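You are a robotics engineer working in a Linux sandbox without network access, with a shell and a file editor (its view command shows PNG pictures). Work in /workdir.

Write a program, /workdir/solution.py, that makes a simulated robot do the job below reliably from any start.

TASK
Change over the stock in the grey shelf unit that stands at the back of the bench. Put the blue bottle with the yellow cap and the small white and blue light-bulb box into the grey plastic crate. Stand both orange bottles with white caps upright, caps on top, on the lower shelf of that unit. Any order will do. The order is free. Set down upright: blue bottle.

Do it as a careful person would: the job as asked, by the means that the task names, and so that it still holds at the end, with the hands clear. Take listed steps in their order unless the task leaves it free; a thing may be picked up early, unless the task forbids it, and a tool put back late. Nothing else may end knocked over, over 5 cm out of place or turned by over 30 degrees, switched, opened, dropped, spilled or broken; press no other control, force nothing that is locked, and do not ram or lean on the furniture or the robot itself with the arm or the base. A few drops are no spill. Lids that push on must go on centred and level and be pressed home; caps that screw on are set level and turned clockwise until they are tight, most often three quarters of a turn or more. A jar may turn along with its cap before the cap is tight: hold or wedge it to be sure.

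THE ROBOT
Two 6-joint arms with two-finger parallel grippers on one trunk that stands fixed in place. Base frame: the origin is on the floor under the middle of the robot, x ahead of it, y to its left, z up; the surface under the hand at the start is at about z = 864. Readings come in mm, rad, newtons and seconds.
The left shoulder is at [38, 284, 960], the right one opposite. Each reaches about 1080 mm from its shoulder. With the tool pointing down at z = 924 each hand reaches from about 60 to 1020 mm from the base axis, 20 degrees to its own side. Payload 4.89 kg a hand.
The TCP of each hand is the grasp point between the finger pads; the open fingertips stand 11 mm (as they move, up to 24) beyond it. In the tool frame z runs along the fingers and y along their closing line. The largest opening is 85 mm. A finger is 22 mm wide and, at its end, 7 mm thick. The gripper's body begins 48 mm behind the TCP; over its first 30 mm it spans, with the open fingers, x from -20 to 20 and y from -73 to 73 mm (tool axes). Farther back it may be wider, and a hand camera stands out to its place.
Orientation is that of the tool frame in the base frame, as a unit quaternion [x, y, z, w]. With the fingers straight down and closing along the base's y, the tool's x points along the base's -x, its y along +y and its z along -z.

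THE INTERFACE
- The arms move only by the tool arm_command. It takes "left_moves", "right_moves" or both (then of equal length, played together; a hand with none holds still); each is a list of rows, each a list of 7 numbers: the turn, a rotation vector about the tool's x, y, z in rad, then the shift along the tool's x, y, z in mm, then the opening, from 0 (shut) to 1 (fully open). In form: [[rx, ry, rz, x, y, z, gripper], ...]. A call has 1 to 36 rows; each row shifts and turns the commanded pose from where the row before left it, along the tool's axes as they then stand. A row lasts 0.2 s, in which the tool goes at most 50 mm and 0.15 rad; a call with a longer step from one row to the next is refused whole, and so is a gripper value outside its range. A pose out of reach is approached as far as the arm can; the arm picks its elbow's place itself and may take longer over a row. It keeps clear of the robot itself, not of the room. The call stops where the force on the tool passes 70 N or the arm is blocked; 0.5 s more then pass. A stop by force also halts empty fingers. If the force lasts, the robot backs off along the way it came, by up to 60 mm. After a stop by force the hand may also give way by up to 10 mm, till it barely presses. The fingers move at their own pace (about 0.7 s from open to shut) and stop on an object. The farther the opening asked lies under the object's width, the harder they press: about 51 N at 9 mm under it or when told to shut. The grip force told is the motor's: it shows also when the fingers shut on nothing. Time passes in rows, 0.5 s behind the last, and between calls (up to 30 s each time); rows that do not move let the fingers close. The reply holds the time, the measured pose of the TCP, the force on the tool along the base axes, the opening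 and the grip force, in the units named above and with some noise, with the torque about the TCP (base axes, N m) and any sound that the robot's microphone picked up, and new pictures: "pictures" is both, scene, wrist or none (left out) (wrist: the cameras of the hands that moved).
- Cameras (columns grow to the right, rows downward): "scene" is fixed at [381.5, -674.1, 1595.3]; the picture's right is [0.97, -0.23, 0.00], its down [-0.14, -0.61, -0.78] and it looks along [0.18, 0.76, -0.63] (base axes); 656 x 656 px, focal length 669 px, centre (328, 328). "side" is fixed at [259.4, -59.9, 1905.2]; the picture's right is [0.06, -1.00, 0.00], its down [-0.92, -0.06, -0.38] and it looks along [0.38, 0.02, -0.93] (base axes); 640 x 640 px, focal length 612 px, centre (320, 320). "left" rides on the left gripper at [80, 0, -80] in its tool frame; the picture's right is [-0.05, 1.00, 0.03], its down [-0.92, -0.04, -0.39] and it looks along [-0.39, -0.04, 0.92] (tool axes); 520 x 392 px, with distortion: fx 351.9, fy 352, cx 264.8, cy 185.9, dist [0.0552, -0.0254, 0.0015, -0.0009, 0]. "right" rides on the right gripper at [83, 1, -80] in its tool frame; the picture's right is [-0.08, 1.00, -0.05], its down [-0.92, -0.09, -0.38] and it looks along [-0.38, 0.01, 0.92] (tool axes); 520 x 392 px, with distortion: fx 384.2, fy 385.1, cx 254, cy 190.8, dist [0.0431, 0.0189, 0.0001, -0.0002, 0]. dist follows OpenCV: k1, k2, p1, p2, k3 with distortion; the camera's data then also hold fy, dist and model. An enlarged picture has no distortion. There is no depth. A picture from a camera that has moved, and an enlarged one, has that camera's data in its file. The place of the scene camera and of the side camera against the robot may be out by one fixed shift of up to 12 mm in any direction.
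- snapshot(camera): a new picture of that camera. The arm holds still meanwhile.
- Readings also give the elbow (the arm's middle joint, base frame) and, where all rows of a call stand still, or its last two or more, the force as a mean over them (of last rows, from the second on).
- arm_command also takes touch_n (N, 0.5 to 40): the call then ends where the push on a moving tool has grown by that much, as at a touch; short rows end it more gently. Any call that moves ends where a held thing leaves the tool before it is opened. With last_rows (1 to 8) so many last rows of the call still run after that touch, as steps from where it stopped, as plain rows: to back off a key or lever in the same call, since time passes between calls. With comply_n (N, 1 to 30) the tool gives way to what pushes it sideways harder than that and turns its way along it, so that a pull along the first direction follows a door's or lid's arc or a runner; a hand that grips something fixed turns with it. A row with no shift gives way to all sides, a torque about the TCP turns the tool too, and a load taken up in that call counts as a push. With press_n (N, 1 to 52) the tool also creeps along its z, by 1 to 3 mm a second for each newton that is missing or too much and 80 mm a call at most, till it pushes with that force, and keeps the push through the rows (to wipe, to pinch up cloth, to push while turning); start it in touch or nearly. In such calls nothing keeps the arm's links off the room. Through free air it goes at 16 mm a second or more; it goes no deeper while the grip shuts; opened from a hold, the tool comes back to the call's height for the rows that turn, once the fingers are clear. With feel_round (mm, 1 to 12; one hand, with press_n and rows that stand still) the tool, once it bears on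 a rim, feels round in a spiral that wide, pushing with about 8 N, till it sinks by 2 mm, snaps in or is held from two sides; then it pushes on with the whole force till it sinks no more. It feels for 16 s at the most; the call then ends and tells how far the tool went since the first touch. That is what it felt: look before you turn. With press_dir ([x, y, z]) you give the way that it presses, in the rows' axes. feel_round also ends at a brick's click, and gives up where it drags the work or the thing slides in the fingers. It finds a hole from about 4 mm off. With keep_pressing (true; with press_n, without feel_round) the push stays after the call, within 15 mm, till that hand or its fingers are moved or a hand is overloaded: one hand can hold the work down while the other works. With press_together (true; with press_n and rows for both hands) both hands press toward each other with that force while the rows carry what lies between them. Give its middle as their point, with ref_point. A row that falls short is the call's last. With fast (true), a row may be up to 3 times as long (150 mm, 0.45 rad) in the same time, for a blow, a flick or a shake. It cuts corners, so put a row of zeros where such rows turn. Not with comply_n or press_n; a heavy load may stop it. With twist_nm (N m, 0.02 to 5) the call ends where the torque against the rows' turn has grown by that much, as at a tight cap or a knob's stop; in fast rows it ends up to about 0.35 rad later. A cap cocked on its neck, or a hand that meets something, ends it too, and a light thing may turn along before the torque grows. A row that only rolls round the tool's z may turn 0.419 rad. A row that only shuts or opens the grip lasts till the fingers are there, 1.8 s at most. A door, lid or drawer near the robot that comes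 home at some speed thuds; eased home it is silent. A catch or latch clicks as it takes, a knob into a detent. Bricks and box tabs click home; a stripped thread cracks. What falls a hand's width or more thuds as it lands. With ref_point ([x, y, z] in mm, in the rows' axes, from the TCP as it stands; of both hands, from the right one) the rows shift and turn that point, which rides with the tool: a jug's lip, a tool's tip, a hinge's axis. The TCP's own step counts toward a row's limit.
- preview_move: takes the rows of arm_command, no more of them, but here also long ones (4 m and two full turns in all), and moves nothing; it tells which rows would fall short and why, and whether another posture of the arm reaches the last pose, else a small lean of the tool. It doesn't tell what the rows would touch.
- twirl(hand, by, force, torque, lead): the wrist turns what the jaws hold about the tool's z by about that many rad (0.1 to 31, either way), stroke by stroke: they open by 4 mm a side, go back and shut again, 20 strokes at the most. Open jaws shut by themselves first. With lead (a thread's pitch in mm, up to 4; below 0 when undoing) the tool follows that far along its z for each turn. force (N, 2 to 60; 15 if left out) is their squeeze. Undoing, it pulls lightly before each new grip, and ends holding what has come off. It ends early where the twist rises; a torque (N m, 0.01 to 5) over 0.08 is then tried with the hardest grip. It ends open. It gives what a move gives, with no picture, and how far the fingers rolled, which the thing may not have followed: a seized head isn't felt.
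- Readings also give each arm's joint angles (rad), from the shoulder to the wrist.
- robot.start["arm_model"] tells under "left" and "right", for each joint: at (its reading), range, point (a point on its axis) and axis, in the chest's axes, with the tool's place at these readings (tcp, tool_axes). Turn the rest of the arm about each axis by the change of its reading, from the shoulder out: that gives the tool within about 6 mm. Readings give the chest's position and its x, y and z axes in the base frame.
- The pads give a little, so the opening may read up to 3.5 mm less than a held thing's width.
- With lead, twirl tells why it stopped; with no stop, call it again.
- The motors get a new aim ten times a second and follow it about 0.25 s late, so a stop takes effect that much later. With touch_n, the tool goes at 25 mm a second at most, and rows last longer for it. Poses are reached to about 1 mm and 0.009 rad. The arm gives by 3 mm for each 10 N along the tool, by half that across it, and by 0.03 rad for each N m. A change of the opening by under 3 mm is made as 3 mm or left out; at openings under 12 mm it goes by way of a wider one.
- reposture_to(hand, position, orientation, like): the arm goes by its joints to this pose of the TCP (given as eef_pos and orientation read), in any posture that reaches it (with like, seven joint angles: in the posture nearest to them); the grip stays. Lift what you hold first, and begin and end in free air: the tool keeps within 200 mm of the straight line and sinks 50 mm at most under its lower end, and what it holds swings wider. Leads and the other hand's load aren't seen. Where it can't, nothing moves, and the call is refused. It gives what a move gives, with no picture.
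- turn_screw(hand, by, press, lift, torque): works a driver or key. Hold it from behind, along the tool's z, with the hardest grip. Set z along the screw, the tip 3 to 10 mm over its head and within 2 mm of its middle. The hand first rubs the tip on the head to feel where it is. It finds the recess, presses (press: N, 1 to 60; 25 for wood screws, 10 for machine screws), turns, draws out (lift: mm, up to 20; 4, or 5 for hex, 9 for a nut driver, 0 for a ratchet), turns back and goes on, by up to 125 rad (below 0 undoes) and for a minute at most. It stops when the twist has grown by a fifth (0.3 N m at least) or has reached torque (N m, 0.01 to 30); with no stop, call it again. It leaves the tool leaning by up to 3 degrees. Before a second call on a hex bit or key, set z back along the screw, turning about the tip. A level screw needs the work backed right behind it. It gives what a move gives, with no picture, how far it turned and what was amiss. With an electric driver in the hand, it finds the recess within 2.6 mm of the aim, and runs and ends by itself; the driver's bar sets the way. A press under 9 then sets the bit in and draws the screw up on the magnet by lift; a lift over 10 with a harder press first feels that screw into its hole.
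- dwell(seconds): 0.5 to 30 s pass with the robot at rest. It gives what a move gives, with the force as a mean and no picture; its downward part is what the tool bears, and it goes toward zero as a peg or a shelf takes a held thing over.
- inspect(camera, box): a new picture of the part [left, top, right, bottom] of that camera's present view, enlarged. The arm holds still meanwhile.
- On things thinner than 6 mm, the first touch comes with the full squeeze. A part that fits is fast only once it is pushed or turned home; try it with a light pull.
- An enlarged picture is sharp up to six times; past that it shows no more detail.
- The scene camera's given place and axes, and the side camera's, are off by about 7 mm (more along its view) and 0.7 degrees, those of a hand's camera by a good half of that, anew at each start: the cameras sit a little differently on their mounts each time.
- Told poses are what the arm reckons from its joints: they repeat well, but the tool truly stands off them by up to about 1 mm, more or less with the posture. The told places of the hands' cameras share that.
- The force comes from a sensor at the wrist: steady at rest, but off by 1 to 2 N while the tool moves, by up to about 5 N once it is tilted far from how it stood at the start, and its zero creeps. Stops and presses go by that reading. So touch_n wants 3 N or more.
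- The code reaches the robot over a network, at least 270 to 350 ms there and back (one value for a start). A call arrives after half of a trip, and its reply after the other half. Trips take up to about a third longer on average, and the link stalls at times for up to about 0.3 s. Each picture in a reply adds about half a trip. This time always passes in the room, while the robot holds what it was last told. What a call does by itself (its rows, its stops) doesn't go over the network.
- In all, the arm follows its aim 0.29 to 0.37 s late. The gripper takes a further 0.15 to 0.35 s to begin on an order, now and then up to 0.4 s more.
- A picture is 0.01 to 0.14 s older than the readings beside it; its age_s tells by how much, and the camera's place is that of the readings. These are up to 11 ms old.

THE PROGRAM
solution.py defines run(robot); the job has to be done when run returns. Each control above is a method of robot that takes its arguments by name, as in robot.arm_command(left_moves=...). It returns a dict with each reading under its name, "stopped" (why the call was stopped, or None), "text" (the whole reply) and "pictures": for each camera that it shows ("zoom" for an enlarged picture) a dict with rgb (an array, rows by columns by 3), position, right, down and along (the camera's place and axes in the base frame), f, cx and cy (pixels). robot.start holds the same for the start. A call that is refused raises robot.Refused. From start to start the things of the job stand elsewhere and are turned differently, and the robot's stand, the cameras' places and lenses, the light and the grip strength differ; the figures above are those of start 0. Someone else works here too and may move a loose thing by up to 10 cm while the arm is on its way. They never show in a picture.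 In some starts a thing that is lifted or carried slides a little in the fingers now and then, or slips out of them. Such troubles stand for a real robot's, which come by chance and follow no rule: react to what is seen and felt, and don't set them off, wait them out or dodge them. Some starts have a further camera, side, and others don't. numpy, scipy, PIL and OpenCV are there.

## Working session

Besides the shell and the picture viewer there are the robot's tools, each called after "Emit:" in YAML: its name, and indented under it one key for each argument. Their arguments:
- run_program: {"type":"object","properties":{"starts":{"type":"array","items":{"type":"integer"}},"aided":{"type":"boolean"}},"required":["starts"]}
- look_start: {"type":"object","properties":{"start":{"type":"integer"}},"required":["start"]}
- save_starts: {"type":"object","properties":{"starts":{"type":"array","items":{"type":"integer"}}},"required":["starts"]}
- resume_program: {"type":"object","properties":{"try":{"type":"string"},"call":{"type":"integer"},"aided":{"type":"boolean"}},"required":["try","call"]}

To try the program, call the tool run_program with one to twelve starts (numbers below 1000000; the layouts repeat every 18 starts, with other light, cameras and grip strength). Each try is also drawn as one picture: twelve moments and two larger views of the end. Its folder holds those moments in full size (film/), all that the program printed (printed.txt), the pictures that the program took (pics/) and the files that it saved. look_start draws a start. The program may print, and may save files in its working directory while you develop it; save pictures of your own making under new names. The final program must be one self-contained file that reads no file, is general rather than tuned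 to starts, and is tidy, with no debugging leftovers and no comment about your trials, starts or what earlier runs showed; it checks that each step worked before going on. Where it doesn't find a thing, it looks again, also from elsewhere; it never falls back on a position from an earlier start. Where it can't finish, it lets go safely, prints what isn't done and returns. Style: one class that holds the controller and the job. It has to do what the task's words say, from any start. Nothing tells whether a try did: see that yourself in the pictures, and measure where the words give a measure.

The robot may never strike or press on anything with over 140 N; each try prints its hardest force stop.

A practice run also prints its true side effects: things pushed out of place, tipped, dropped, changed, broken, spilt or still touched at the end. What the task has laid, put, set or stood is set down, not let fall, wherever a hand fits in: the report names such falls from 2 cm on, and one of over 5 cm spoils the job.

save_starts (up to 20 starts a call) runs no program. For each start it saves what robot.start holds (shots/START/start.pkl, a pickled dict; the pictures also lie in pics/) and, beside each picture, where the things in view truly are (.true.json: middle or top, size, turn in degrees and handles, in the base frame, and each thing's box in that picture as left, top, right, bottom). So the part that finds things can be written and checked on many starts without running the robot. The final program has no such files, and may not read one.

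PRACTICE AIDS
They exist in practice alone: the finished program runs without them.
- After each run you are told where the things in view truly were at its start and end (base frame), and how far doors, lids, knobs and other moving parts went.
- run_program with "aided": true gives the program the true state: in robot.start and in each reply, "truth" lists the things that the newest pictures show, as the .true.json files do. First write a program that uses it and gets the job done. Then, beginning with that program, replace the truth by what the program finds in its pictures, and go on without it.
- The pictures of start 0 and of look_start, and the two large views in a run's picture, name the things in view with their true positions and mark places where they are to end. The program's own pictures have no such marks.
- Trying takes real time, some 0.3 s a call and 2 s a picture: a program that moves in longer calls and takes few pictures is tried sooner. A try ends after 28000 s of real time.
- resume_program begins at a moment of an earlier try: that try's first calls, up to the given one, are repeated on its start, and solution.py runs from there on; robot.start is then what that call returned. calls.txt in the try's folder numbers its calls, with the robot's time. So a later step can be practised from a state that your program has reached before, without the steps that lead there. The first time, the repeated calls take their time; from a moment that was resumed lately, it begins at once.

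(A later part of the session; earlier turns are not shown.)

Emit:
run_program:
  starts: [100,101,102,103,104,106,109,110,111,113,114,116]
  aided: true

```text
start 100: the program ran to its end; ended at 319 s after 182 calls; force stops 0; side effects: none; picture: runs/009_start100/film.png
truly, at the start (base frame, mm): bathroom cleaner bottle middle [649.0, 64.0, 888.0], turned -100.0 degrees; lower display shelf top [981.0, 103.0, 923.0], turned -92.0 degrees; boxed bulb middle [975.0, 125.0, 981.0], turned -104.0 degrees; tote top [658.0, 115.0, 865.0], turned -10.0 degrees; toilet gel bottle middle [991.0, 231.0, 1017.0], turned -164.0 degrees; bathroom cleaner bottle middle [629.0, -211.0, 966.0], turned -82.0 degrees; bathroom cleaner cap middle [629.0, -211.0, 1068.0], turned -82.0 degrees; battery box middle [388.0, -307.0, 873.0], turned -92.0 degrees; grey tote middle [658.0, 115.0, 908.0], turned -10.0 degrees
truly, at the end (base frame, mm): bathroom cleaner bottle middle [954.0, -79.0, 1036.0], turned -96.0 degrees; lower display shelf top [981.0, 103.0, 923.0], turned -92.0 degrees; boxed bulb middle [591.0, 161.0, 923.0]; tote top [658.0, 115.0, 865.0], turned -10.0 degrees; toilet gel bottle middle [752.0, 65.0, 959.0], turned 91.0 degrees; bathroom cleaner bottle middle [977.0, 123.0, 1036.0], turned -32.0 degrees; kitchen scale tare button middle [584.0, -799.0, 872.0], slid to -0.0 (shut 0.0, open 2.0); kitchen scale middle [672.0, -747.0, 862.0], turned -92.0 degrees; clear key middle [798.0, -396.0, 955.0], slid to -0.0 (shut 0.0, open 2.0)
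truly, parts that move: print key slides from 0 (shut) to 2 (open) mm: -0 at the start, -0 to -0 on the way, -0 at the end; kitchen scale tare button slides from 0 (shut) to 2 (open) mm: -0 at the start, -0 to -0 on the way, -0 at the end; clear key slides from 0 (shut) to 2 (open) mm: -0 at the start, -0 to -0 on the way, -0 at the end; left bench drawer slides from 0 (shut) to 330 (open) mm: 0 at the start, 0 to 0 on the way, 0 at the end; labeller roll lid turns from 0 (shut) to 105 (open) degrees: -0 at the start, -0 to -0 on the way, -0 at the end
   g1 missing {'crate', 'battery box'}
   g10 missing set()
#28 g11 t56 second  left [  0   0 215] [751  54 893 -10  90] m-15 skew [1 8 0 0]
   lifted #44 w 37.2 N 65.8
   g15 #47 moved second * [ 0.8  0.2 -1.8] tilt 6.3 yaw 0
   g16 #51 moved second * [-1.1 -0.1  0. ] tilt 2.9 yaw -4
   set down #58 (3) [ 944  -73 1141    0    9] dz -12.6 dF [ 0.  -0.6  4.3] w 36.9
   g18 #64 moved second  [ 3.1 -3.  -0.4] tilt 1.6 yaw 0
#67 g19 t129 light-b left [ 0  0 85] [ 971  126 1011    0   30] m-17 skew [ 0  0  0 14]
   lifted #82 w 55.2 N 5.4
   set down #96 (3) [593 155 954 120  30] dz -12.5 dF [ 0.3 -0.1  3.2] w 55.2
#106 g27 t196 blue bo left [  0   0 184] [ 986  231 1108    0   16] m-10 skew [0 0 0 0]
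   lifted #121 w 29.7 N 65.5
   set down #135 (3) [ 752   69 1051 -105   16] dz -12.1 dF [ 0.5 -0.6  4.2] w 29.1
#144 g35 t257 first o left [  0   0 150] [ 628 -207 1006  -82   30] m-9 skew [0 0 0 0]
   lifted #159 w 44.1 N 61.1
   g40 #166 moved first o* [-0.6  0.4 -3.2] tilt 0.5 yaw -2
   set down #173 (3) [ 974  125 1079  -30   30] dz -11.6 dF [0.8 1.3 4.1] w 44.1
The stock is changed over.
calls 182 robot 318 real 655 cpu 13

start 101: the program ran to its end; ended at 377 s after 228 calls; force stops 0; side effects: none; picture: runs/009_start101/film.png
truly, at the start (base frame, mm): bathroom cleaner bottle middle [673.0, 277.0, 903.0], turned 56.0 degrees; lower display shelf top [966.0, 211.0, 938.0], turned -83.0 degrees; boxed bulb middle [958.0, 109.0, 995.0], turned 46.0 degrees; tote top [644.0, 234.0, 880.0], turned 146.0 degrees; toilet gel bottle middle [948.0, 408.0, 1032.0], turned 177.0 degrees; bathroom cleaner bottle middle [540.0, -227.0, 981.0], turned -21.0 degrees; bathroom cleaner cap middle [540.0, -227.0, 1082.0], turned -21.0 degrees; bathroom cleaner cap middle [589.0, 334.0, 903.0], turned 56.0 degrees; grey tote middle [644.0, 234.0, 923.0], turned 146.0 degrees
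truly, at the end (base frame, mm): bathroom cleaner bottle middle [963.0, 191.0, 1051.0], turned -150.0 degrees; lower display shelf top [966.0, 211.0, 938.0], turned -83.0 degrees; boxed bulb middle [707.0, 193.0, 937.0]; tote top [644.0, 234.0, 880.0], turned 146.0 degrees; toilet gel bottle middle [524.0, 233.0, 974.0], turned -166.0 degrees; bathroom cleaner bottle middle [990.0, -27.0, 1051.0], turned -30.0 degrees; battery box middle [562.0, -456.0, 888.0], turned -83.0 degrees; toilet gel cap middle [524.0, 233.0, 1075.0], turned -166.0 degrees; kitchen scale middle [790.0, -676.0, 877.0], turned -83.0 degrees
truly, parts that move: print key slides from 0 (shut) to 2 (open) mm: -0 at the start, -0 to -0 on the way, -0 at the end; left bench drawer slides from 0 (shut) to 330 (open) mm: 0 at the start, 0 to 0 on the way, 0 at the end; clear key slides from 0 (shut) to 2 (open) mm: -0 at the start, -0 to -0 on the way, -0 at the end; labeller roll lid turns from 0 (shut) to 105 (open) degrees: -0 at the start, -0 to -0 on the way, -0 at the end
   g1 missing {'crate'}
   g10 missing set()
#28 g11 t55 first o left [  0   0 150] [ 536 -225 1020  -21   30] m-19 skew [0 0 0 0]
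   lifted #43 w 43.6 N 24.2
   set down #57 (3) [ 986  -25 1090  -30   30] dz -12.3 dF [1.1 1.  5.3] w 43.6
#66 g19 t118 blue bo left [  0   0 184] [ 943  408 1123    0   16] m-23 skew [0 0 0 0]
   lifted #81 w 29.2 N 24.7
   set down #95 (3) [ 517  231 1066   15   15] dz -12.3 dF [0.2 0.3 4.4] w 29.2
#104 g27 t180 second  left [  0   0 215] [584 328 908 146  98] m-25 skew [-4 -7  0  0]
   lifted #120 w 36.8 N 23.9
   g31 #123 moved second * [ 0.8 -0.1 -0.6] tilt 3.2 yaw 1
   g32 #128 moved second * [ 0.8  1.4 -0.4] tilt 26.3 yaw -12
carry: there is no place for the second orange bottle as it is held
carry: there is no place for the second orange bottle as it is held
   set down #145 (3) [ 492  -44 1088    0   36] dz -12.4 dF [0.8 0.8 5.7] w 36.4
#154 g38 t259 light-b left [ 0  0 85] [ 955  112 1026  -44   38] m-9 skew [0 0 0 0]
   lifted #170 w 54.0 N 6.2
   set down #184 (3) [704 197 968 -60  38] dz -13.2 dF [ 0.9 -0.5  3.1] w 54.0
#193 g46 t315 second  left [  0   0 150] [ 498  -45 1020   77   30] m-9 skew [0 0 0 0]
   lifted #205 w 43.6 N 24.3
   set down #219 (3) [ 959  188 1090   30   30] dz -12.0 dF [-0.3  0.   4.6] w 43.6
The stock is changed over.
calls 228 robot 376 real 862 cpu 24

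start 102: the program ran to its end; ended at 297 s after 191 calls; force stops 0; side effects: none; picture: runs/009_start102/film.png
truly, at the start (base frame, mm): bathroom cleaner bottle middle [451.0, 716.0, 899.0], turned -73.0 degrees; lower display shelf top [643.0, 992.0, 934.0], turned -43.0 degrees; boxed bulb middle [765.0, 866.0, 992.0], turned 180.0 degrees; tote top [436.0, 766.0, 876.0], turned 17.0 degrees; toilet gel bottle middle [705.0, 1017.0, 1028.0], turned -57.0 degrees; bathroom cleaner bottle middle [603.0, 402.0, 977.0], turned -40.0 degrees; bathroom cleaner cap middle [603.0, 402.0, 1079.0], turned -40.0 degrees; grey tote middle [436.0, 766.0, 919.0], turned 17.0 degrees; bathroom cleaner cap middle [548.0, 746.0, 899.0], turned -73.0 degrees
truly, at the end (base frame, mm): bathroom cleaner bottle middle [507.0, 1087.0, 1047.0], turned -55.0 degrees; lower display shelf top [643.0, 992.0, 934.0], turned -43.0 degrees; boxed bulb middle [515.0, 754.0, 934.0]; tote top [436.0, 766.0, 876.0], turned 17.0 degrees; toilet gel bottle middle [352.0, 777.0, 970.0], turned -12.0 degrees; bathroom cleaner bottle middle [800.0, 838.0, 1047.0], turned 15.0 degrees; toilet gel cap middle [352.0, 777.0, 1071.0], turned -12.0 degrees; bathroom cleaner cap middle [507.0, 1087.0, 1149.0], turned -55.0 degrees
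truly, parts that move: print key slides from 0 (shut) to 2 (open) mm: -0 at the start, -0 to -0 on the way, -0 at the end; left bench drawer slides from 0 (shut) to 330 (open) mm: 0 at the start, 0 to 0 on the way, 0 at the end; clear key slides from 0 (shut) to 2 (open) mm: -0 at the start, -0 to -0 on the way, -0 at the end; labeller roll lid turns from 0 (shut) to 105 (open) degrees: -0 at the start, -0 to -0 on the way, -0 at the end
   g1 missing {'battery box', 'crate'}
   g10 missing set()
#28 g11 t50 second  left [  0   0 215] [546 753 904  17  90] m-15 skew [-2  8  0  0]
   lifted #44 w 36.3 N 29.9
   g15 #47 moved second * [ 0.  -0.2 -1.1] tilt 8.7 yaw -3
   g16 #51 moved second * [-0.4 -0.   1.3] tilt 3.2 yaw -4
   set down #58 (3) [ 505 1080 1151   45   11] dz -11.4 dF [ 0.7 -0.1  5.3] w 35.9
   g18 #64 moved second  [-3.7  2.9 -0.7] tilt 1.3 yaw 0
#67 g19 t114 light-b left [ 0  0 85] [ 761  866 1023    0   38] m-8 skew [0 0 0 0]
   g21 #76 moved light-b [54.  7.  0.] tilt 0.0 yaw -15
transfer: the light-bulb box is not where it was
#80 g22 t132 light-b left [ 0  0 85] [ 813  866 1022  -15   30] m-14 skew [-2 -8  0  0]
   lifted #92 w 47.6 N 1.9
   g25 #95 moved light-b* [ 4.2 -0.4 -0.6] tilt 0.0 yaw 0
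   set down #106 (3) [508 756 963 -15  30] dz -13.6 dF [-1.3  0.2  2.6] w 47.6
#115 g29 t186 blue bo left [  0   0 184] [ 702 1014 1119   45   16] m-15 skew [0 0 0 0]
   lifted #130 w 29.2 N 32.3
   set down #144 (3) [ 354  773 1062   90   17] dz -12.6 dF [-1.1  0.2  4.3] w 29.2
#153 g37 t240 first o left [  0   0 150] [ 600  405 1016  -40   30] m-9 skew [0 0 0 0]
   lifted #168 w 44.1 N 32.2
   set down #182 (3) [ 796  837 1087   15   30] dz -11.6 dF [-0.8 -0.4  4.5] w 44.1
The stock is changed over.
calls 191 robot 296 real 647 cpu 14

start 103: the program ran to its end; ended at 331 s after 196 calls; force stops 0; side effects: none; picture: runs/009_start103/film.png
truly, at the start (base frame, mm): bathroom cleaner bottle middle [513.0, 71.0, 895.0], turned 126.0 degrees; lower display shelf top [968.0, 95.0, 930.0], turned -88.0 degrees; boxed bulb middle [967.0, 13.0, 987.0], turned 79.0 degrees; tote top [543.0, 29.0, 872.0], turned -144.0 degrees; toilet gel bottle middle [919.0, 172.0, 1024.0], turned 7.0 degrees; bathroom cleaner bottle middle [641.0, -397.0, 973.0], turned 94.0 degrees; bathroom cleaner cap middle [641.0, -397.0, 1074.0], turned 94.0 degrees; grey tote middle [543.0, 29.0, 915.0], turned -144.0 degrees; bathroom cleaner cap middle [431.0, 11.0, 895.0], turned 126.0 degrees; toilet gel cap middle [919.0, 172.0, 1125.0], turned 7.0 degrees; battery box middle [510.0, -480.0, 880.0], turned -88.0 degrees; print key middle [819.0, -361.0, 962.0], slid to -0.0 (shut 0.0, open 2.0); clear key middle [822.0, -416.0, 962.0], slid to -0.0 (shut 0.0, open 2.0)
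truly, at the end (base frame, mm): bathroom cleaner bottle middle [934.0, 311.0, 1043.0], turned -102.0 degrees; lower display shelf top [968.0, 95.0, 930.0], turned -88.0 degrees; boxed bulb middle [503.0, -41.0, 929.0]; tote top [544.0, 29.0, 872.0], turned -144.0 degrees; toilet gel bottle middle [645.0, 61.0, 966.0], turned -53.0 degrees; bathroom cleaner bottle middle [952.0, -147.0, 1043.0], turned 150.0 degrees; hand soap box middle [725.0, 840.0, 1345.0], turned -85.0 degrees
truly, parts that move: print key slides from 0 (shut) to 2 (open) mm: -0 at the start, -0 to -0 on the way, -0 at the end; clear key slides from 0 (shut) to 2 (open) mm: -0 at the start, -0 to -0 on the way, -0 at the end; labeller roll lid turns from 0 (shut) to 105 (open) degrees: -0 at the start, -0 to -0 on the way, -0 at the end
   g1 missing {'crate'}
   g10 missing set()
#28 g11 t54 first o left [  0   0 150] [ 641 -393 1012  -86   30] m-16 skew [0 0 0 0]
   lifted #43 w 44.4 N 25.5
   set down #57 (3) [ 947 -143 1084  -30   30] dz -12.3 dF [ 1.3 -1.   5.9] w 44.4
#66 g19 t119 second  left [  0   0 215] [ 435    4  900 -144   90] m-22 skew [ 5 -6  0  0]
   lifted #82 w 36.8 N 24.4
   g23 #85 moved second * [-0.4  0.4 -1.7] tilt 10.2 yaw -3
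   g24 #90 moved second * [0.1 0.7 0.7] tilt 7.5 yaw -9
   set down #97 (3) [ 930  316 1149    0   17] dz -11.7 dF [-0.3 -0.3  4.4] w 36.3
   g26 #103 moved second  [-0.9 -3.3 -0.3] tilt 1.1 yaw 1
#106 g27 t191 light-b left [ 0  0 85] [ 964   14 1018  -11   45] m-8 skew [0 0 0 0]
   g29 #115 moved light-b [ 6. 58.  0.] tilt 0.0 yaw 0
transfer: the light-bulb box is not where it was
#119 g30 t214 blue bo left [  0   0 184] [ 914  171 1115   15   16] m-8 skew [0 0 0 0]
   lifted #134 w 29.2 N 25.4
   set down #148 (3) [ 642   63 1057  -45   16] dz -13.3 dF [-0.2  1.1  2.6] w 29.2
#157 g38 t270 light-b left [ 0  0 85] [ 970   72 1018  -11   45] m-10 skew [0 0 0 0]
   lifted #172 w 55.9 N 4.0
   set down #187 (4) [503 -38 960 -90  45] dz -13.3 dF [-0.5 -0.4  4. ] w 55.9
The stock is changed over.
calls 196 robot 330 real 700 cpu 18

start 104: the program ran to its end; ended at 357 s after 195 calls; force stops 0; side effects: none; picture: runs/009_start104/film.png
truly, at the start (base frame, mm): bathroom cleaner bottle middle [446.0, 175.0, 898.0], turned 172.0 degrees; lower display shelf top [967.0, 122.0, 934.0], turned -90.0 degrees; boxed bulb middle [968.0, -110.0, 991.0], turned -138.0 degrees; tote top [498.0, 168.0, 876.0], turned -98.0 degrees; toilet gel bottle middle [955.0, 122.0, 1028.0], turned 3.0 degrees; bathroom cleaner bottle middle [645.0, -144.0, 977.0], turned 151.0 degrees; bathroom cleaner cap middle [645.0, -144.0, 1078.0], turned 151.0 degrees; bathroom cleaner cap middle [432.0, 75.0, 898.0], turned 172.0 degrees; battery box middle [484.0, -268.0, 884.0], turned -90.0 degrees; grey tote middle [498.0, 168.0, 919.0], turned -98.0 degrees
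truly, at the end (base frame, mm): bathroom cleaner bottle middle [941.0, 318.0, 1047.0], turned -101.0 degrees; lower display shelf top [967.0, 122.0, 934.0], turned -90.0 degrees; boxed bulb middle [487.0, 97.0, 933.0]; tote top [498.0, 168.0, 876.0], turned -98.0 degrees; toilet gel bottle middle [546.0, 262.0, 970.0], turned -12.0 degrees; bathroom cleaner bottle middle [959.0, -39.0, 1047.0], turned 133.0 degrees; kitchen scale middle [680.0, -735.0, 873.0], turned -90.0 degrees; clear key middle [797.0, -381.0, 966.0], slid to -0.0 (shut 0.0, open 2.0)
truly, parts that move: kitchen scale tare button slides from 0 (shut) to 2 (open) mm: -0 at the start, -0 to -0 on the way, -0 at the end; print key slides from 0 (shut) to 2 (open) mm: -0 at the start, -0 to -0 on the way, -0 at the end; clear key slides from 0 (shut) to 2 (open) mm: -0 at the start, -0 to -0 on the way, -0 at the end; labeller roll lid turns from 0 (shut) to 105 (open) degrees: -0 at the start, -0 to -0 on the way, -0 at the end; left bench drawer slides from 0 (shut) to 330 (open) mm: 0 at the start, 0 to 0 on the way, 0 at the end; order carton front flap turns from -90 (shut) to 60 (open) degrees: 6 at the start, 6 to 6 on the way, 6 at the end
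   g1 missing {'crate', 'battery box'}
   g10 missing set()
#28 g11 t59 second  left [  0   0 215] [440  73 903 -98  90] m-17 skew [ 8 -1  0  0]
   lifted #44 w 36.4 N 29.7
   g15 #47 moved second * [ 0.3  0.3 -1.5] tilt 8.0 yaw -3
   g16 #51 moved second * [-0.3 -0.2 -0.7] tilt 5.2 yaw -7
   set down #58 (3) [ 937  325 1152    0   13] dz -12.9 dF [-0.8 -0.5  5.2] w 36.4
   g18 #64 moved second  [-0.8 -4.2 -1.1] tilt 1.1 yaw 0
#68 g19 t134 light-b left [ 0  0 85] [ 965 -107 1021  -48   30] m-9 skew [0 0 0 0]
   g21 #78 moved light-b [22. 42.  0.] tilt 0.0 yaw 0
transfer: the light-bulb box is not where it was
   g22 #83 moved light-b [-4.  4.  0.] tilt 0.0 yaw 0
#83 g22 t165 light-b left [ 0  0 85] [ 983  -61 1021  -48   30] m-10 skew [0 0 0 0]
   lifted #94 w 56.0 N 5.3
   set down #108 (3) [486  99 964 -75  30] dz -12.1 dF [-0.9 -0.1  2.3] w 56.0
#117 g29 t226 blue bo left [  0   0 184] [ 950  121 1119   15    8] m-9 skew [0 0 0 0]
   lifted #133 w 29.1 N 30.6
   set down #147 (3) [ 542  261 1061    0    8] dz -12.6 dF [-0.8  0.7  2.5] w 29.1
#157 g37 t296 first o right [  0   0 215] [ 640 -145 1079   15    0] m-8 skew [0 0 0 0]
   lifted #172 w 36.4 N 29.9
   set down #186 (3) [ 957  -37 1149    0    0] dz -12.5 dF [ 0.9 -0.5  4.6] w 36.1
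   g44 #192 moved first o [-2.8 -1.   0.5] tilt 0.6 yaw -2
The stock is changed over.
calls 195 robot 356 real 714 cpu 14

start 106: the program ran to its end; ended at 311 s after 185 calls; force stops 0; side effects: none; picture: runs/009_start106/film.png
truly, at the start (base frame, mm): bathroom cleaner bottle middle [465.0, 316.0, 889.0], turned 60.0 degrees; lower display shelf top [851.0, 225.0, 924.0], turned -87.0 degrees; boxed bulb middle [896.0, 90.0, 982.0], turned -101.0 degrees; tote top [439.0, 271.0, 866.0], turned 150.0 degrees; toilet gel bottle middle [855.0, 226.0, 1018.0], turned 145.0 degrees; bathroom cleaner bottle middle [533.0, -411.0, 967.0], turned -137.0 degrees; bathroom cleaner cap middle [377.0, 367.0, 889.0], turned 60.0 degrees; grey tote middle [439.0, 271.0, 909.0], turned 150.0 degrees; bathroom cleaner cap middle [533.0, -411.0, 1069.0], turned -137.0 degrees; print key middle [709.0, -233.0, 956.0], slid to -0.0 (shut 0.0, open 2.0); clear key middle [712.0, -288.0, 956.0], slid to -0.0 (shut 0.0, open 2.0); labeller roll lid middle [797.0, -259.0, 960.0], turned to -0.0 degrees (shut 0.0, open 105.0); toilet gel cap middle [855.0, 226.0, 1119.0], turned 145.0 degrees
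truly, at the end (base frame, mm): bathroom cleaner bottle middle [811.0, 444.0, 1037.0], turned -84.0 degrees; lower display shelf top [851.0, 225.0, 924.0], turned -87.0 degrees; boxed bulb middle [504.0, 234.0, 924.0]; tote top [439.0, 271.0, 866.0], turned 150.0 degrees; toilet gel bottle middle [370.0, 351.0, 960.0], turned -124.0 degrees; bathroom cleaner bottle middle [857.0, 25.0, 1037.0], turned -92.0 degrees; toilet gel cap middle [370.0, 351.0, 1061.0], turned -124.0 degrees; bathroom cleaner cap middle [811.0, 444.0, 1139.0], turned -84.0 degrees; grey tote middle [439.0, 271.0, 909.0], turned 150.0 degrees
truly, parts that move: print key slides from 0 (shut) to 2 (open) mm: -0 at the start, -0 to -0 on the way, -0 at the end; clear key slides from 0 (shut) to 2 (open) mm: -0 at the start, -0 to -0 on the way, -0 at the end; labeller roll lid turns from 0 (shut) to 105 (open) degrees: -0 at the start, -0 to -0 on the way, -0 at the end; left bench drawer slides from 0 (shut) to 330 (open) mm: 0 at the start, 0 to 0 on the way, 0 at the end; right bench drawer slides from 0 (shut) to 330 (open) mm: 0 at the start, 0 to 0 on the way, 0 at the end
   g1 missing {'battery box'}
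#28 g11 t54 second  left [  0   0 215] [373 360 894 150  90] m-17 skew [-4 -7  0  0]
   lifted #45 w 36.3 N 61.5
   g15 #48 moved second * [ 0.6 -0.5 -0.4] tilt 4.3 yaw -1
   set down #60 (3) [ 808  442 1140   15    5] dz -11.4 dF [ 0.2 -0.5  5.1] w 36.1
   g18 #66 moved second  [-4.   1.8  0.3] tilt 1.0 yaw -2
#69 g19 t129 light-b left [ 0  0 85] [ 891   83 1013  -11   38] m-11 skew [-2 -8  0  0]
   lifted #84 w 55.2 N 5.2
   g23 #87 moved light-b* [ 3.2 -0.8 -1.2] tilt 0.0 yaw 0
   set down #98 (3) [500 240 955 -60  38] dz -12.9 dF [-0.1 -0.1  2.9] w 55.2
#107 g27 t184 blue bo right [  0   0 184] [ 850  225 1109   15   16] m-11 skew [0 0 0 0]
   lifted #123 w 29.3 N 61.9
   set down #137 (3) [ 372  347 1051  105   16] dz -12.1 dF [-0.7 -0.5  3.9] w 29.3
#146 g35 t245 first o left [  0   0 215] [ 529 -407 1069  -45    0] m-9 skew [0 0 0 0]
   g36 missing set()
   lifted #162 w 36.3 N 61.9
   set down #176 (3) [ 852   25 1139    0    0] dz -11.3 dF [ 0.8 -0.2  4.8] w 36.3
The stock is changed over.
calls 185 robot 310 real 645 cpu 12

start 109: the program ran to its end; ended at 306 s after 182 calls; force stops 0; side effects: none; picture: runs/009_start109/film.png
truly, at the start (base frame, mm): bathroom cleaner bottle middle [505.0, 248.0, 889.0], turned -129.0 degrees; lower display shelf top [973.0, 130.0, 925.0], turned -86.0 degrees; boxed bulb middle [938.0, 21.0, 982.0], turned 108.0 degrees; tote top [537.0, 252.0, 867.0], turned -51.0 degrees; toilet gel bottle middle [958.0, 130.0, 1019.0], turned -18.0 degrees; bathroom cleaner bottle middle [594.0, 25.0, 968.0], turned 24.0 degrees; battery box middle [517.0, -225.0, 875.0], turned -86.0 degrees; bathroom cleaner cap middle [594.0, 25.0, 1069.0], turned 24.0 degrees; grey tote middle [537.0, 252.0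, 910.0], turned -51.0 degrees; bathroom cleaner cap middle [584.0, 183.0, 889.0], turned -129.0 degrees; print key middle [840.0, -331.0, 956.0], slid to -0.0 (shut 0.0, open 2.0); clear key middle [844.0, -386.0, 956.0], slid to -0.0 (shut 0.0, open 2.0)
truly, at the end (base frame, mm): bathroom cleaner bottle middle [935.0, 326.0, 1038.0], turned -93.0 degrees; lower display shelf top [973.0, 130.0, 925.0], turned -86.0 degrees; boxed bulb middle [593.0, 236.0, 924.0]; tote top [535.0, 253.0, 867.0], turned -51.0 degrees; toilet gel bottle middle [433.0, 267.0, 961.0], turned -34.0 degrees; bathroom cleaner bottle middle [976.0, 9.0, 1038.0], turned 9.0 degrees; toilet gel cap middle [433.0, 267.0, 1062.0], turned -34.0 degrees
truly, parts that move: print key slides from 0 (shut) to 2 (open) mm: -0 at the start, -0 to -0 on the way, -0 at the end; clear key slides from 0 (shut) to 2 (open) mm: -0 at the start, -0 to -0 on the way, -0 at the end; labeller roll lid turns from 0 (shut) to 105 (open) degrees: -0 at the start, -0 to -0 on the way, -0 at the end; left bench drawer slides from 0 (shut) to 330 (open) mm: 0 at the start, 0 to 0 on the way, 0 at the end; order carton front flap turns from -90 (shut) to 60 (open) degrees: 6 at the start, 6 to 6 on the way, 6 at the end
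   g1 missing {'crate', 'battery box'}
   g10 missing set()
#28 g11 t54 second  left [  0   0 215] [585 183 894 -39  98] m-13 skew [0 0 0 0]
   lifted #44 w 36.5 N 77.2
   set down #58 (3) [ 929  327 1140    0    8] dz -12.2 dF [-0.2 -1.   5. ] w 36.5
#67 g19 t123 light-b right [ 0  0 85] [ 935   20 1013   18   45] m-9 skew [0 0 0 0]
   lifted #81 w 54.7 N 6.2
   set down #95 (3) [589 235 955   0  45] dz -12.3 dF [0.1 0.7 3. ] w 54.7
#104 g27 t181 blue bo right [  0   0 184] [ 955  127 1110   45   16] m-12 skew [0 0 0 0]
   lifted #119 w 29.3 N 80.0
   set down #133 (3) [ 431  265 1053   30   16] dz -11.7 dF [-0.6 -0.1  3.7] w 29.3
#143 g35 t244 first o right [  0   0 215] [ 589   24 1070   15    0] m-8 skew [0 0 0 0]
   lifted #159 w 36.5 N 79.9
   set down #173 (3) [ 971    8 1140    0    0] dz -11.6 dF [0.  0.1 4.9] w 36.5
The stock is changed over.
calls 182 robot 305 real 616 cpu 12

start 110: the program ran to its end; ended at 307 s after 176 calls; force stops 0; side effects: none; picture: runs/009_start110/film.png
truly, at the start (base frame, mm): bathroom cleaner bottle middle [635.0, -30.0, 896.0], turned -62.0 degrees; lower display shelf top [939.0, 34.0, 932.0], turned -92.0 degrees; boxed bulb middle [905.0, -59.0, 989.0], turned -125.0 degrees; tote top [610.0, 16.0, 874.0], turned 28.0 degrees; toilet gel bottle middle [1004.0, 225.0, 1026.0], turned 90.0 degrees; bathroom cleaner bottle middle [337.0, -9.0, 975.0], turned 2.0 degrees; bathroom cleaner cap middle [337.0, -9.0, 1076.0], turned 2.0 degrees; battery box middle [447.0, -269.0, 882.0], turned -92.0 degrees; grey tote middle [610.0, 16.0, 917.0], turned 28.0 degrees; print key middle [756.0, -409.0, 963.0], slid to -0.0 (shut 0.0, open 2.0); bathroom cleaner cap middle [724.0, 18.0, 896.0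], turned -62.0 degrees; clear key middle [754.0, -464.0, 963.0], slid to -0.0 (shut 0.0, open 2.0)
truly, at the end (base frame, mm): bathroom cleaner bottle middle [914.0, -5.0, 1045.0], turned -92.0 degrees; lower display shelf top [939.0, 34.0, 932.0], turned -92.0 degrees; boxed bulb middle [663.0, 124.0, 931.0]; tote top [610.0, 16.0, 874.0], turned 28.0 degrees; toilet gel bottle middle [561.0, -51.0, 968.0], turned 45.0 degrees; bathroom cleaner bottle middle [906.0, -204.0, 1045.0], turned 2.0 degrees; hand soap box middle [753.0, 796.0, 1347.0], turned -89.0 degrees; clear key middle [754.0, -464.0, 963.0], slid to -0.0 (shut 0.0, open 2.0); white basket middle [795.0, 859.0, 1357.0], turned -93.0 degrees; print key middle [756.0, -409.0, 963.0], slid to -0.0 (shut 0.0, open 2.0); price labeller middle [801.0, -501.0, 969.0], turned -92.0 degrees; labeller roll lid middle [841.0, -442.0, 967.0], turned to -0.0 degrees (shut 0.0, open 105.0)
truly, parts that move: print key slides from 0 (shut) to 2 (open) mm: -0 at the start, -0 to -0 on the way, -0 at the end; clear key slides from 0 (shut) to 2 (open) mm: -0 at the start, -0 to -0 on the way, -0 at the end; labeller roll lid turns from 0 (shut) to 105 (open) degrees: -0 at the start, -0 to -0 on the way, -0 at the end; left bench drawer slides from 0 (shut) to 330 (open) mm: 0 at the start, 0 to 0 on the way, 0 at the end
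   g1 missing {'crate', 'battery box'}
   g10 missing set()
#28 g11 t57 first o left [  0   0 215] [ 333   -7 1078  -30    8] m-21 skew [0 0 0 0]
   lifted #40 w 36.0 N 84.2
   set down #54 (3) [ 902 -203 1148  -30    8] dz -13.3 dF [-0.3 -0.6  4.1] w 36.0
#63 g18 t121 light-b right [ 0  0 85] [ 902  -57 1020  -35   45] m-24 skew [0 0 0 0]
   lifted #77 w 54.7 N 5.2
   set down #91 (3) [664 119 962  75  45] dz -13.2 dF [0.3 0.  2.7] w 54.7
#100 g26 t180 second  left [  0   0 215] [725  19 901  28  98] m-24 skew [0 0 0 0]
   lifted #115 w 36.4 N 84.9
   set down #129 (3) [ 909   -7 1148    0    8] dz -13.0 dF [ 0.2 -1.1  5. ] w 36.4
#138 g34 t247 blue bo left [  0   0 184] [ 999  225 1117    0   16] m-13 skew [0 0 0 0]
   lifted #153 w 29.2 N 88.3
   set down #167 (3) [ 557  -47 1060  -45   15] dz -11.7 dF [-0.5 -1.4  4.5] w 29.2
The stock is changed over.
calls 176 robot 306 real 629 cpu 18

start 111: the program ran to its end; ended at 333 s after 195 calls; force stops 0; side effects: none; picture: runs/009_start111/film.png
truly, at the start (base frame, mm): bathroom cleaner bottle middle [642.0, 39.0, 888.0], turned -79.0 degrees; lower display shelf top [926.0, -39.0, 924.0], turned -93.0 degrees; boxed bulb middle [967.0, -26.0, 981.0], turned -81.0 degrees; tote top [631.0, 90.0, 865.0], turned 11.0 degrees; toilet gel bottle middle [889.0, 197.0, 1017.0], turned 131.0 degrees; bathroom cleaner bottle middle [405.0, -485.0, 966.0], turned 49.0 degrees; bathroom cleaner cap middle [405.0, -485.0, 1068.0], turned 49.0 degrees; battery box middle [511.0, -450.0, 873.0], turned -93.0 degrees; grey tote middle [631.0, 90.0, 908.0], turned 11.0 degrees; toilet gel cap middle [889.0, 197.0, 1118.0], turned 131.0 degrees; print key middle [739.0, -480.0, 955.0], slid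 to -0.0 (shut 0.0, open 2.0); clear key middle [737.0, -535.0, 955.0], slid to -0.0 (shut 0.0, open 2.0)
truly, at the end (base frame, mm): bathroom cleaner bottle middle [893.0, -219.0, 1037.0], turned -94.0 degrees; lower display shelf top [926.0, -39.0, 924.0], turned -93.0 degrees; boxed bulb middle [704.0, 103.0, 923.0]; tote top [631.0, 90.0, 866.0], turned 11.0 degrees; toilet gel bottle middle [526.0, 105.0, 959.0], turned 101.0 degrees; bathroom cleaner bottle middle [923.0, -19.0, 1037.0], turned 30.0 degrees; hand soap box middle [724.0, 722.0, 1338.0], turned -87.0 degrees; hand soap box middle [728.0, 786.0, 1338.0], turned -90.0 degrees
truly, parts that move: print key slides from 0 (shut) to 2 (open) mm: -0 at the start, -0 to -0 on the way, -0 at the end; clear key slides from 0 (shut) to 2 (open) mm: -0 at the start, -0 to -0 on the way, -0 at the end; left bench drawer slides from 0 (shut) to 330 (open) mm: 0 at the start, 0 to 0 on the way, 0 at the end; order carton left flap turns from -90 (shut) to 60 (open) degrees: 7 at the start, 7 to 7 on the way, 7 at the end; labeller roll lid turns from 0 (shut) to 105 (open) degrees: -0 at the start, -0 to -0 on the way, -0 at the end; right bench drawer slides from 0 (shut) to 330 (open) mm: 0 at the start, 0 to 0 on the way, 0 at the end
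   g1 missing {'battery box', 'crate'}
   g10 missing {'battery box'}
#28 g11 t59 second  right [  0   0 215] [741  66 893  11  90] m-15 skew [-2  8  0  0]
   lifted #44 w 36.7 N 50.7
   g15 #47 moved second * [ 0.1 -0.5 -1.2] tilt 3.9 yaw 0
   set down #58 (3) [ 886 -214 1141    0    5] dz -12.2 dF [ 0.8 -1.7  6.4] w 36.7
   g18 missing set()
#67 g19 t128 light-b left [ 0  0 85] [ 963  -27 1012    9   38] m-9 skew [0 0 0 0]
   g21 #76 moved light-b [-13.  92.   0.] tilt 0.0 yaw -4
transfer: the light-bulb box is not where it was
#81 g22 t154 light-b right [ 0  0 85] [ 951   58 1012    5   45] m-10 skew [ 1 -8  0  0]
   lifted #96 w 55.1 N 5.3
   set down #110 (3) [698 104 954   0  45] dz -13.1 dF [1.5 0.3 2.8] w 55.1
#119 g30 t212 blue bo right [  0   0 184] [ 886  194 1108   45   16] m-9 skew [0 0 0 0]
   lifted #134 w 29.2 N 54.4
   set down #148 (3) [ 521  104 1050   15   16] dz -12.3 dF [ 0.1 -0.9  4.9] w 29.2
#157 g38 t271 first o right [  0   0 150] [ 402 -488 1006   49   30] m-10 skew [0 0 0 0]
   lifted #172 w 43.2 N 53.0
   set down #186 (3) [ 917  -22 1076   30   29] dz -13.0 dF [ 0.9 -0.2  6. ] w 43.2
The stock is changed over.
calls 195 robot 332 real 678 cpu 13

start 113: the program ran to its end; ended at 329 s after 185 calls; force stops 0; side effects: none; picture: runs/009_start113/film.png
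truly, at the start (base frame, mm): bathroom cleaner bottle middle [506.0, 184.0, 903.0], turned 55.0 degrees; boxed bulb middle [887.0, 118.0, 995.0], turned -62.0 degrees; tote top [476.0, 142.0, 880.0], turned 145.0 degrees; toilet gel bottle middle [946.0, 274.0, 1032.0], turned 177.0 degrees; bathroom cleaner bottle middle [342.0, -541.0, 981.0], turned -121.0 degrees; bathroom cleaner cap middle [342.0, -541.0, 1082.0], turned -121.0 degrees; print key middle [753.0, -332.0, 970.0], slid to -0.0 (shut 0.0, open 2.0); clear key middle [755.0, -387.0, 970.0], slid to -0.0 (shut 0.0, open 2.0); battery box middle [444.0, -504.0, 888.0], turned -88.0 degrees; labeller roll lid middle [841.0, -360.0, 974.0], turned to -0.0 degrees (shut 0.0, open 105.0); bathroom cleaner cap middle [422.0, 242.0, 903.0], turned 55.0 degrees; price labeller middle [804.0, -421.0, 975.0], turned -88.0 degrees; grey tote middle [476.0, 142.0, 923.0], turned 145.0 degrees
truly, at the end (base frame, mm): bathroom cleaner bottle middle [891.0, -100.0, 1051.0], turned -98.0 degrees; lower display shelf top [907.0, 122.0, 938.0], turned -88.0 degrees; boxed bulb middle [557.0, 127.0, 937.0]; tote top [476.0, 142.0, 880.0], turned 145.0 degrees; toilet gel bottle middle [376.0, 173.0, 974.0], turned 60.0 degrees; bathroom cleaner bottle middle [903.0, 103.0, 1051.0], turned -150.0 degrees; battery box middle [444.0, -504.0, 888.0], turned -88.0 degrees; clear key middle [755.0, -387.0, 970.0], slid to -0.0 (shut 0.0, open 2.0); kitchen scale middle [650.0, -745.0, 877.0], turned -88.0 degrees; kitchen scale tare button middle [566.0, -802.0, 887.0], slid to -0.0 (shut 0.0, open 2.0); toilet gel cap middle [376.0, 173.0, 1075.0], turned 61.0 degrees; price labeller middle [804.0, -421.0, 975.0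], turned -88.0 degrees; print key middle [753.0, -332.0, 970.0], slid to -0.0 (shut 0.0, open 2.0)
truly, parts that move: print key slides from 0 (shut) to 2 (open) mm: -0 at the start, -0 to -0 on the way, -0 at the end; clear key slides from 0 (shut) to 2 (open) mm: -0 at the start, -0 to -0 on the way, -0 at the end; labeller roll lid turns from 0 (shut) to 105 (open) degrees: -0 at the start, -0 to -0 on the way, -0 at the end; kitchen scale tare button slides from 0 (shut) to 2 (open) mm: -0 at the start, -0 to -0 on the way, -0 at the end; left bench drawer slides from 0 (shut) to 330 (open) mm: 0 at the start, 0 to 0 on the way, 0 at the end; right bench drawer slides from 0 (shut) to 330 (open) mm: 0 at the start, 0 to 0 on the way, 0 at the end
   g1 missing {'crate'}
   g10 missing set()
#28 g11 t56 second  left [  0   0 215] [418 236 908 145  90] m-17 skew [-5 -7  0  0]
   lifted #45 w 36.3 N 25.8
   g15 #48 moved second * [ 0.2 -0.9 -1.3] tilt 7.1 yaw -0
   g16 #53 moved second * [ 0.8 -1.6  0. ] tilt 13.9 yaw -6
   set down #60 (3) [ 885  -97 1157    0   21] dz -11.1 dF [ 0.6 -0.9  5.1] w 36.3
#69 g19 t137 light-b left [ 0  0 85] [ 884  116 1026   28   45] m-8 skew [0 0 0 0]
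   lifted #84 w 55.9 N 4.4
   set down #98 (3) [552 127 968  15  45] dz -13.2 dF [-0.9  0.5  2.8] w 55.9
#107 g27 t198 blue bo left [  0   0 184] [ 941  274 1123    0   16] m-11 skew [0 0 0 0]
   lifted #122 w 29.2 N 25.2
   g32 #130 moved blue bo* [ 1.  -0.5 -0.3] tilt 2.4 yaw 5
   set down #137 (3) [ 375  176 1066 -120   18] dz -11.7 dF [ 0.4 -0.1  4. ] w 29.2
   g34 #143 moved blue bo [ 0.5  2.2 -0.3] tilt 2.3 yaw -2
#146 g35 t263 first o right [  0   0 150] [ 340 -545 1020   59   30] m-11 skew [0 0 0 0]
   lifted #161 w 42.1 N 25.4
   set down #176 (3) [ 898  100 1091   30   30] dz -11.0 dF [1.  0.4 6.2] w 42.1
The stock is changed over.
calls 185 robot 328 real 678 cpu 12

start 114: the program ran to its end; ended at 307 s after 178 calls; force stops 0; side effects: none; picture: runs/009_start114/film.png
truly, at the start (base frame, mm): bathroom cleaner bottle middle [601.0, 37.0, 888.0], turned -101.0 degrees; lower display shelf top [908.0, 50.0, 923.0], turned -90.0 degrees; boxed bulb middle [915.0, 44.0, 981.0], turned -5.0 degrees; tote top [611.0, 88.0, 865.0], turned -11.0 degrees; toilet gel bottle middle [957.0, 190.0, 1017.0], turned -37.0 degrees; bathroom cleaner bottle middle [604.0, -198.0, 966.0], turned 104.0 degrees; bathroom cleaner cap middle [604.0, -198.0, 1068.0], turned 104.0 degrees; grey tote middle [611.0, 88.0, 908.0], turned -11.0 degrees
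truly, at the end (base frame, mm): bathroom cleaner bottle middle [883.0, -150.0, 1036.0], turned -117.0 degrees; lower display shelf top [908.0, 50.0, 923.0], turned -90.0 degrees; boxed bulb middle [684.0, 75.0, 923.0]; tote top [611.0, 88.0, 865.0], turned -11.0 degrees; toilet gel bottle middle [507.0, 74.0, 959.0], turned -82.0 degrees; bathroom cleaner bottle middle [883.0, 69.0, 1036.0], turned 104.0 degrees; clear key middle [746.0, -456.0, 955.0], slid to -0.0 (shut 0.0, open 2.0); print key middle [746.0, -401.0, 955.0], slid to -0.0 (shut 0.0, open 2.0); battery box middle [432.0, -432.0, 873.0], turned -90.0 degrees; price labeller middle [795.0, -491.0, 961.0], turned -90.0 degrees; hand soap box middle [732.0, 814.0, 1338.0], turned -76.0 degrees; hand soap box middle [691.0, 866.0, 1338.0], turned -90.0 degrees; labeller roll lid middle [833.0, -431.0, 959.0], turned to -0.0 degrees (shut 0.0, open 105.0); white basket middle [727.0, 867.0, 1348.0], turned -91.0 degrees
truly, parts that move: clear key slides from 0 (shut) to 2 (open) mm: -0 at the start, -0 to -0 on the way, -0 at the end; print key slides from 0 (shut) to 2 (open) mm: -0 at the start, -0 to -0 on the way, -0 at the end; labeller roll lid turns from 0 (shut) to 105 (open) degrees: -0 at the start, -0 to -0 on the way, -0 at the end
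   g1 missing {'crate'}
   g10 missing set()
#28 g11 t56 second  left [  0   0 215] [703  25 893 -11  90] m-16 skew [2 8 0 0]
   lifted #44 w 36.7 N 27.9
   g15 #47 moved second * [-0.1 -0.1 -1.7] tilt 9.7 yaw -3
   g16 #51 moved second * [ 0.3 -0.3 -0.2] tilt 6.7 yaw -7
   set down #58 (3) [ 878 -146 1142  -15   16] dz -13.4 dF [-0.2 -1.5  4.8] w 36.0
#67 g19 t126 light-b left [ 0  0 85] [ 911   44 1012   -5   45] m-8 skew [0 0 0 0]
   lifted #82 w 55.8 N 5.5
   set down #92 (3) [679  75 954   0  45] dz -13.6 dF [-0.1  0.4  3.6] w 55.8
#101 g26 t181 blue bo left [  0   0 184] [ 952  190 1108    0   16] m-11 skew [0 0 0 0]
   lifted #116 w 29.2 N 27.9
   set down #130 (3) [ 503   77 1051  -45   16] dz -11.7 dF [-1.   0.4  2.4] w 29.2
#139 g34 t241 first o right [  0   0 215] [ 599 -198 1069    0    8] m-9 skew [0 0 0 0]
   lifted #154 w 35.7 N 27.6
   set down #168 (3) [ 877   69 1139    0    8] dz -11.8 dF [0.  0.4 4.9] w 35.7
The stock is changed over.
calls 178 robot 306 real 600 cpu 13

start 116: the program ran to its end; ended at 314 s after 182 calls; force stops 0; side effects: none; picture: runs/009_start116/film.png
truly, at the start (base frame, mm): bathroom cleaner bottle middle [586.0, 121.0, 885.0], turned 153.0 degrees; lower display shelf top [1022.0, -112.0, 920.0], turned -97.0 degrees; boxed bulb middle [970.0, -376.0, 978.0], turned -29.0 degrees; tote top [632.0, 98.0, 862.0], turned -117.0 degrees; toilet gel bottle middle [1050.0, -136.0, 1014.0], turned 139.0 degrees; bathroom cleaner bottle middle [513.0, -264.0, 963.0], turned -169.0 degrees; bathroom cleaner cap middle [513.0, -264.0, 1065.0], turned -169.0 degrees; bathroom cleaner cap middle [540.0, 31.0, 885.0], turned 153.0 degrees; grey tote middle [632.0, 98.0, 905.0], turned -117.0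 degrees; battery box middle [590.0, -494.0, 870.0], turned -97.0 degrees; print key middle [805.0, -540.0, 952.0], slid to -0.0 (shut 0.0, open 2.0)
truly, at the end (base frame, mm): bathroom cleaner bottle middle [1017.0, 66.0, 1033.0], turned -101.0 degrees; lower display shelf top [1022.0, -112.0, 920.0], turned -97.0 degrees; boxed bulb middle [635.0, 178.0, 920.0]; tote top [632.0, 98.0, 862.0], turned -117.0 degrees; toilet gel bottle middle [554.0, 26.0, 956.0], turned 157.0 degrees; bathroom cleaner bottle middle [990.0, -168.0, 1033.0], turned -154.0 degrees; battery box middle [590.0, -494.0, 870.0], turned -97.0 degrees; clear key middle [798.0, -594.0, 952.0], slid to -0.0 (shut 0.0, open 2.0); print key middle [805.0, -540.0, 952.0], slid to -0.0 (shut 0.0, open 2.0); price labeller middle [842.0, -635.0, 958.0], turned -97.0 degrees; labeller roll lid middle [887.0, -580.0, 956.0], turned to -0.0 degrees (shut 0.0, open 105.0)
truly, parts that move: print key slides from 0 (shut) to 2 (open) mm: -0 at the start, -0 to -0 on the way, -0 at the end; clear key slides from 0 (shut) to 2 (open) mm: -0 at the start, -0 to -0 on the way, -0 at the end; left bench drawer slides from 0 (shut) to 330 (open) mm: 0 at the start, 0 to 0 on the way, 0 at the end; labeller roll lid turns from 0 (shut) to 105 (open) degrees: -0 at the start, -0 to -0 on the way, -0 at the end
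   g1 missing {'crate'}
   g10 missing set()
#30 g11 t62 second  left [  0   0 215] [ 547   26  890 -117   98] m-18 skew [ 7 -4  0  0]
   lifted #46 w 36.7 N 45.9
   g15 #49 moved second * [-0.3  0.6 -1.9] tilt 7.8 yaw -2
   g16 #53 moved second * [-2.3 -0.1 -0.6] tilt 2.1 yaw -6
   set down #60 (3) [1014   74 1140    0   18] dz -13.1 dF [ 0.2 -0.3  4.7] w 36.4
   g18 #66 moved second  [-0.5 -3.1 -0.9] tilt 2.2 yaw 0
#70 g19 t135 blue bo right [  0   0 184] [1045 -137 1105   15   16] m-10 skew [0 0 0 0]
   lifted #85 w 29.2 N 49.1
   set down #99 (3) [ 551   22 1049   30   17] dz -12.4 dF [-0.5  0.6  4.1] w 29.2
#108 g27 t194 first o right [  0   0 215] [ 508 -263 1066  -15    8] m-9 skew [0 0 0 0]
   lifted #119 w 35.6 N 47.6
   set down #133 (3) [ 985 -169 1136    0    8] dz -11.8 dF [0.1 0.  4.1] w 35.6
#142 g34 t250 light-b right [-22   0  85] [ 951 -356 1008  -29   30] m-29 skew [4 7 0 0]
   lifted #158 w 51.8 N 5.3
   g38 #161 moved light-b* [ 2.1 -1.6 -1.8] tilt 0.0 yaw 0
   set down #173 (3) [642 151 950 105  30] dz -13.1 dF [ 0.  -1.5  3.1] w 51.8
The stock is changed over.
calls 182 robot 313 real 647 cpu 13
```

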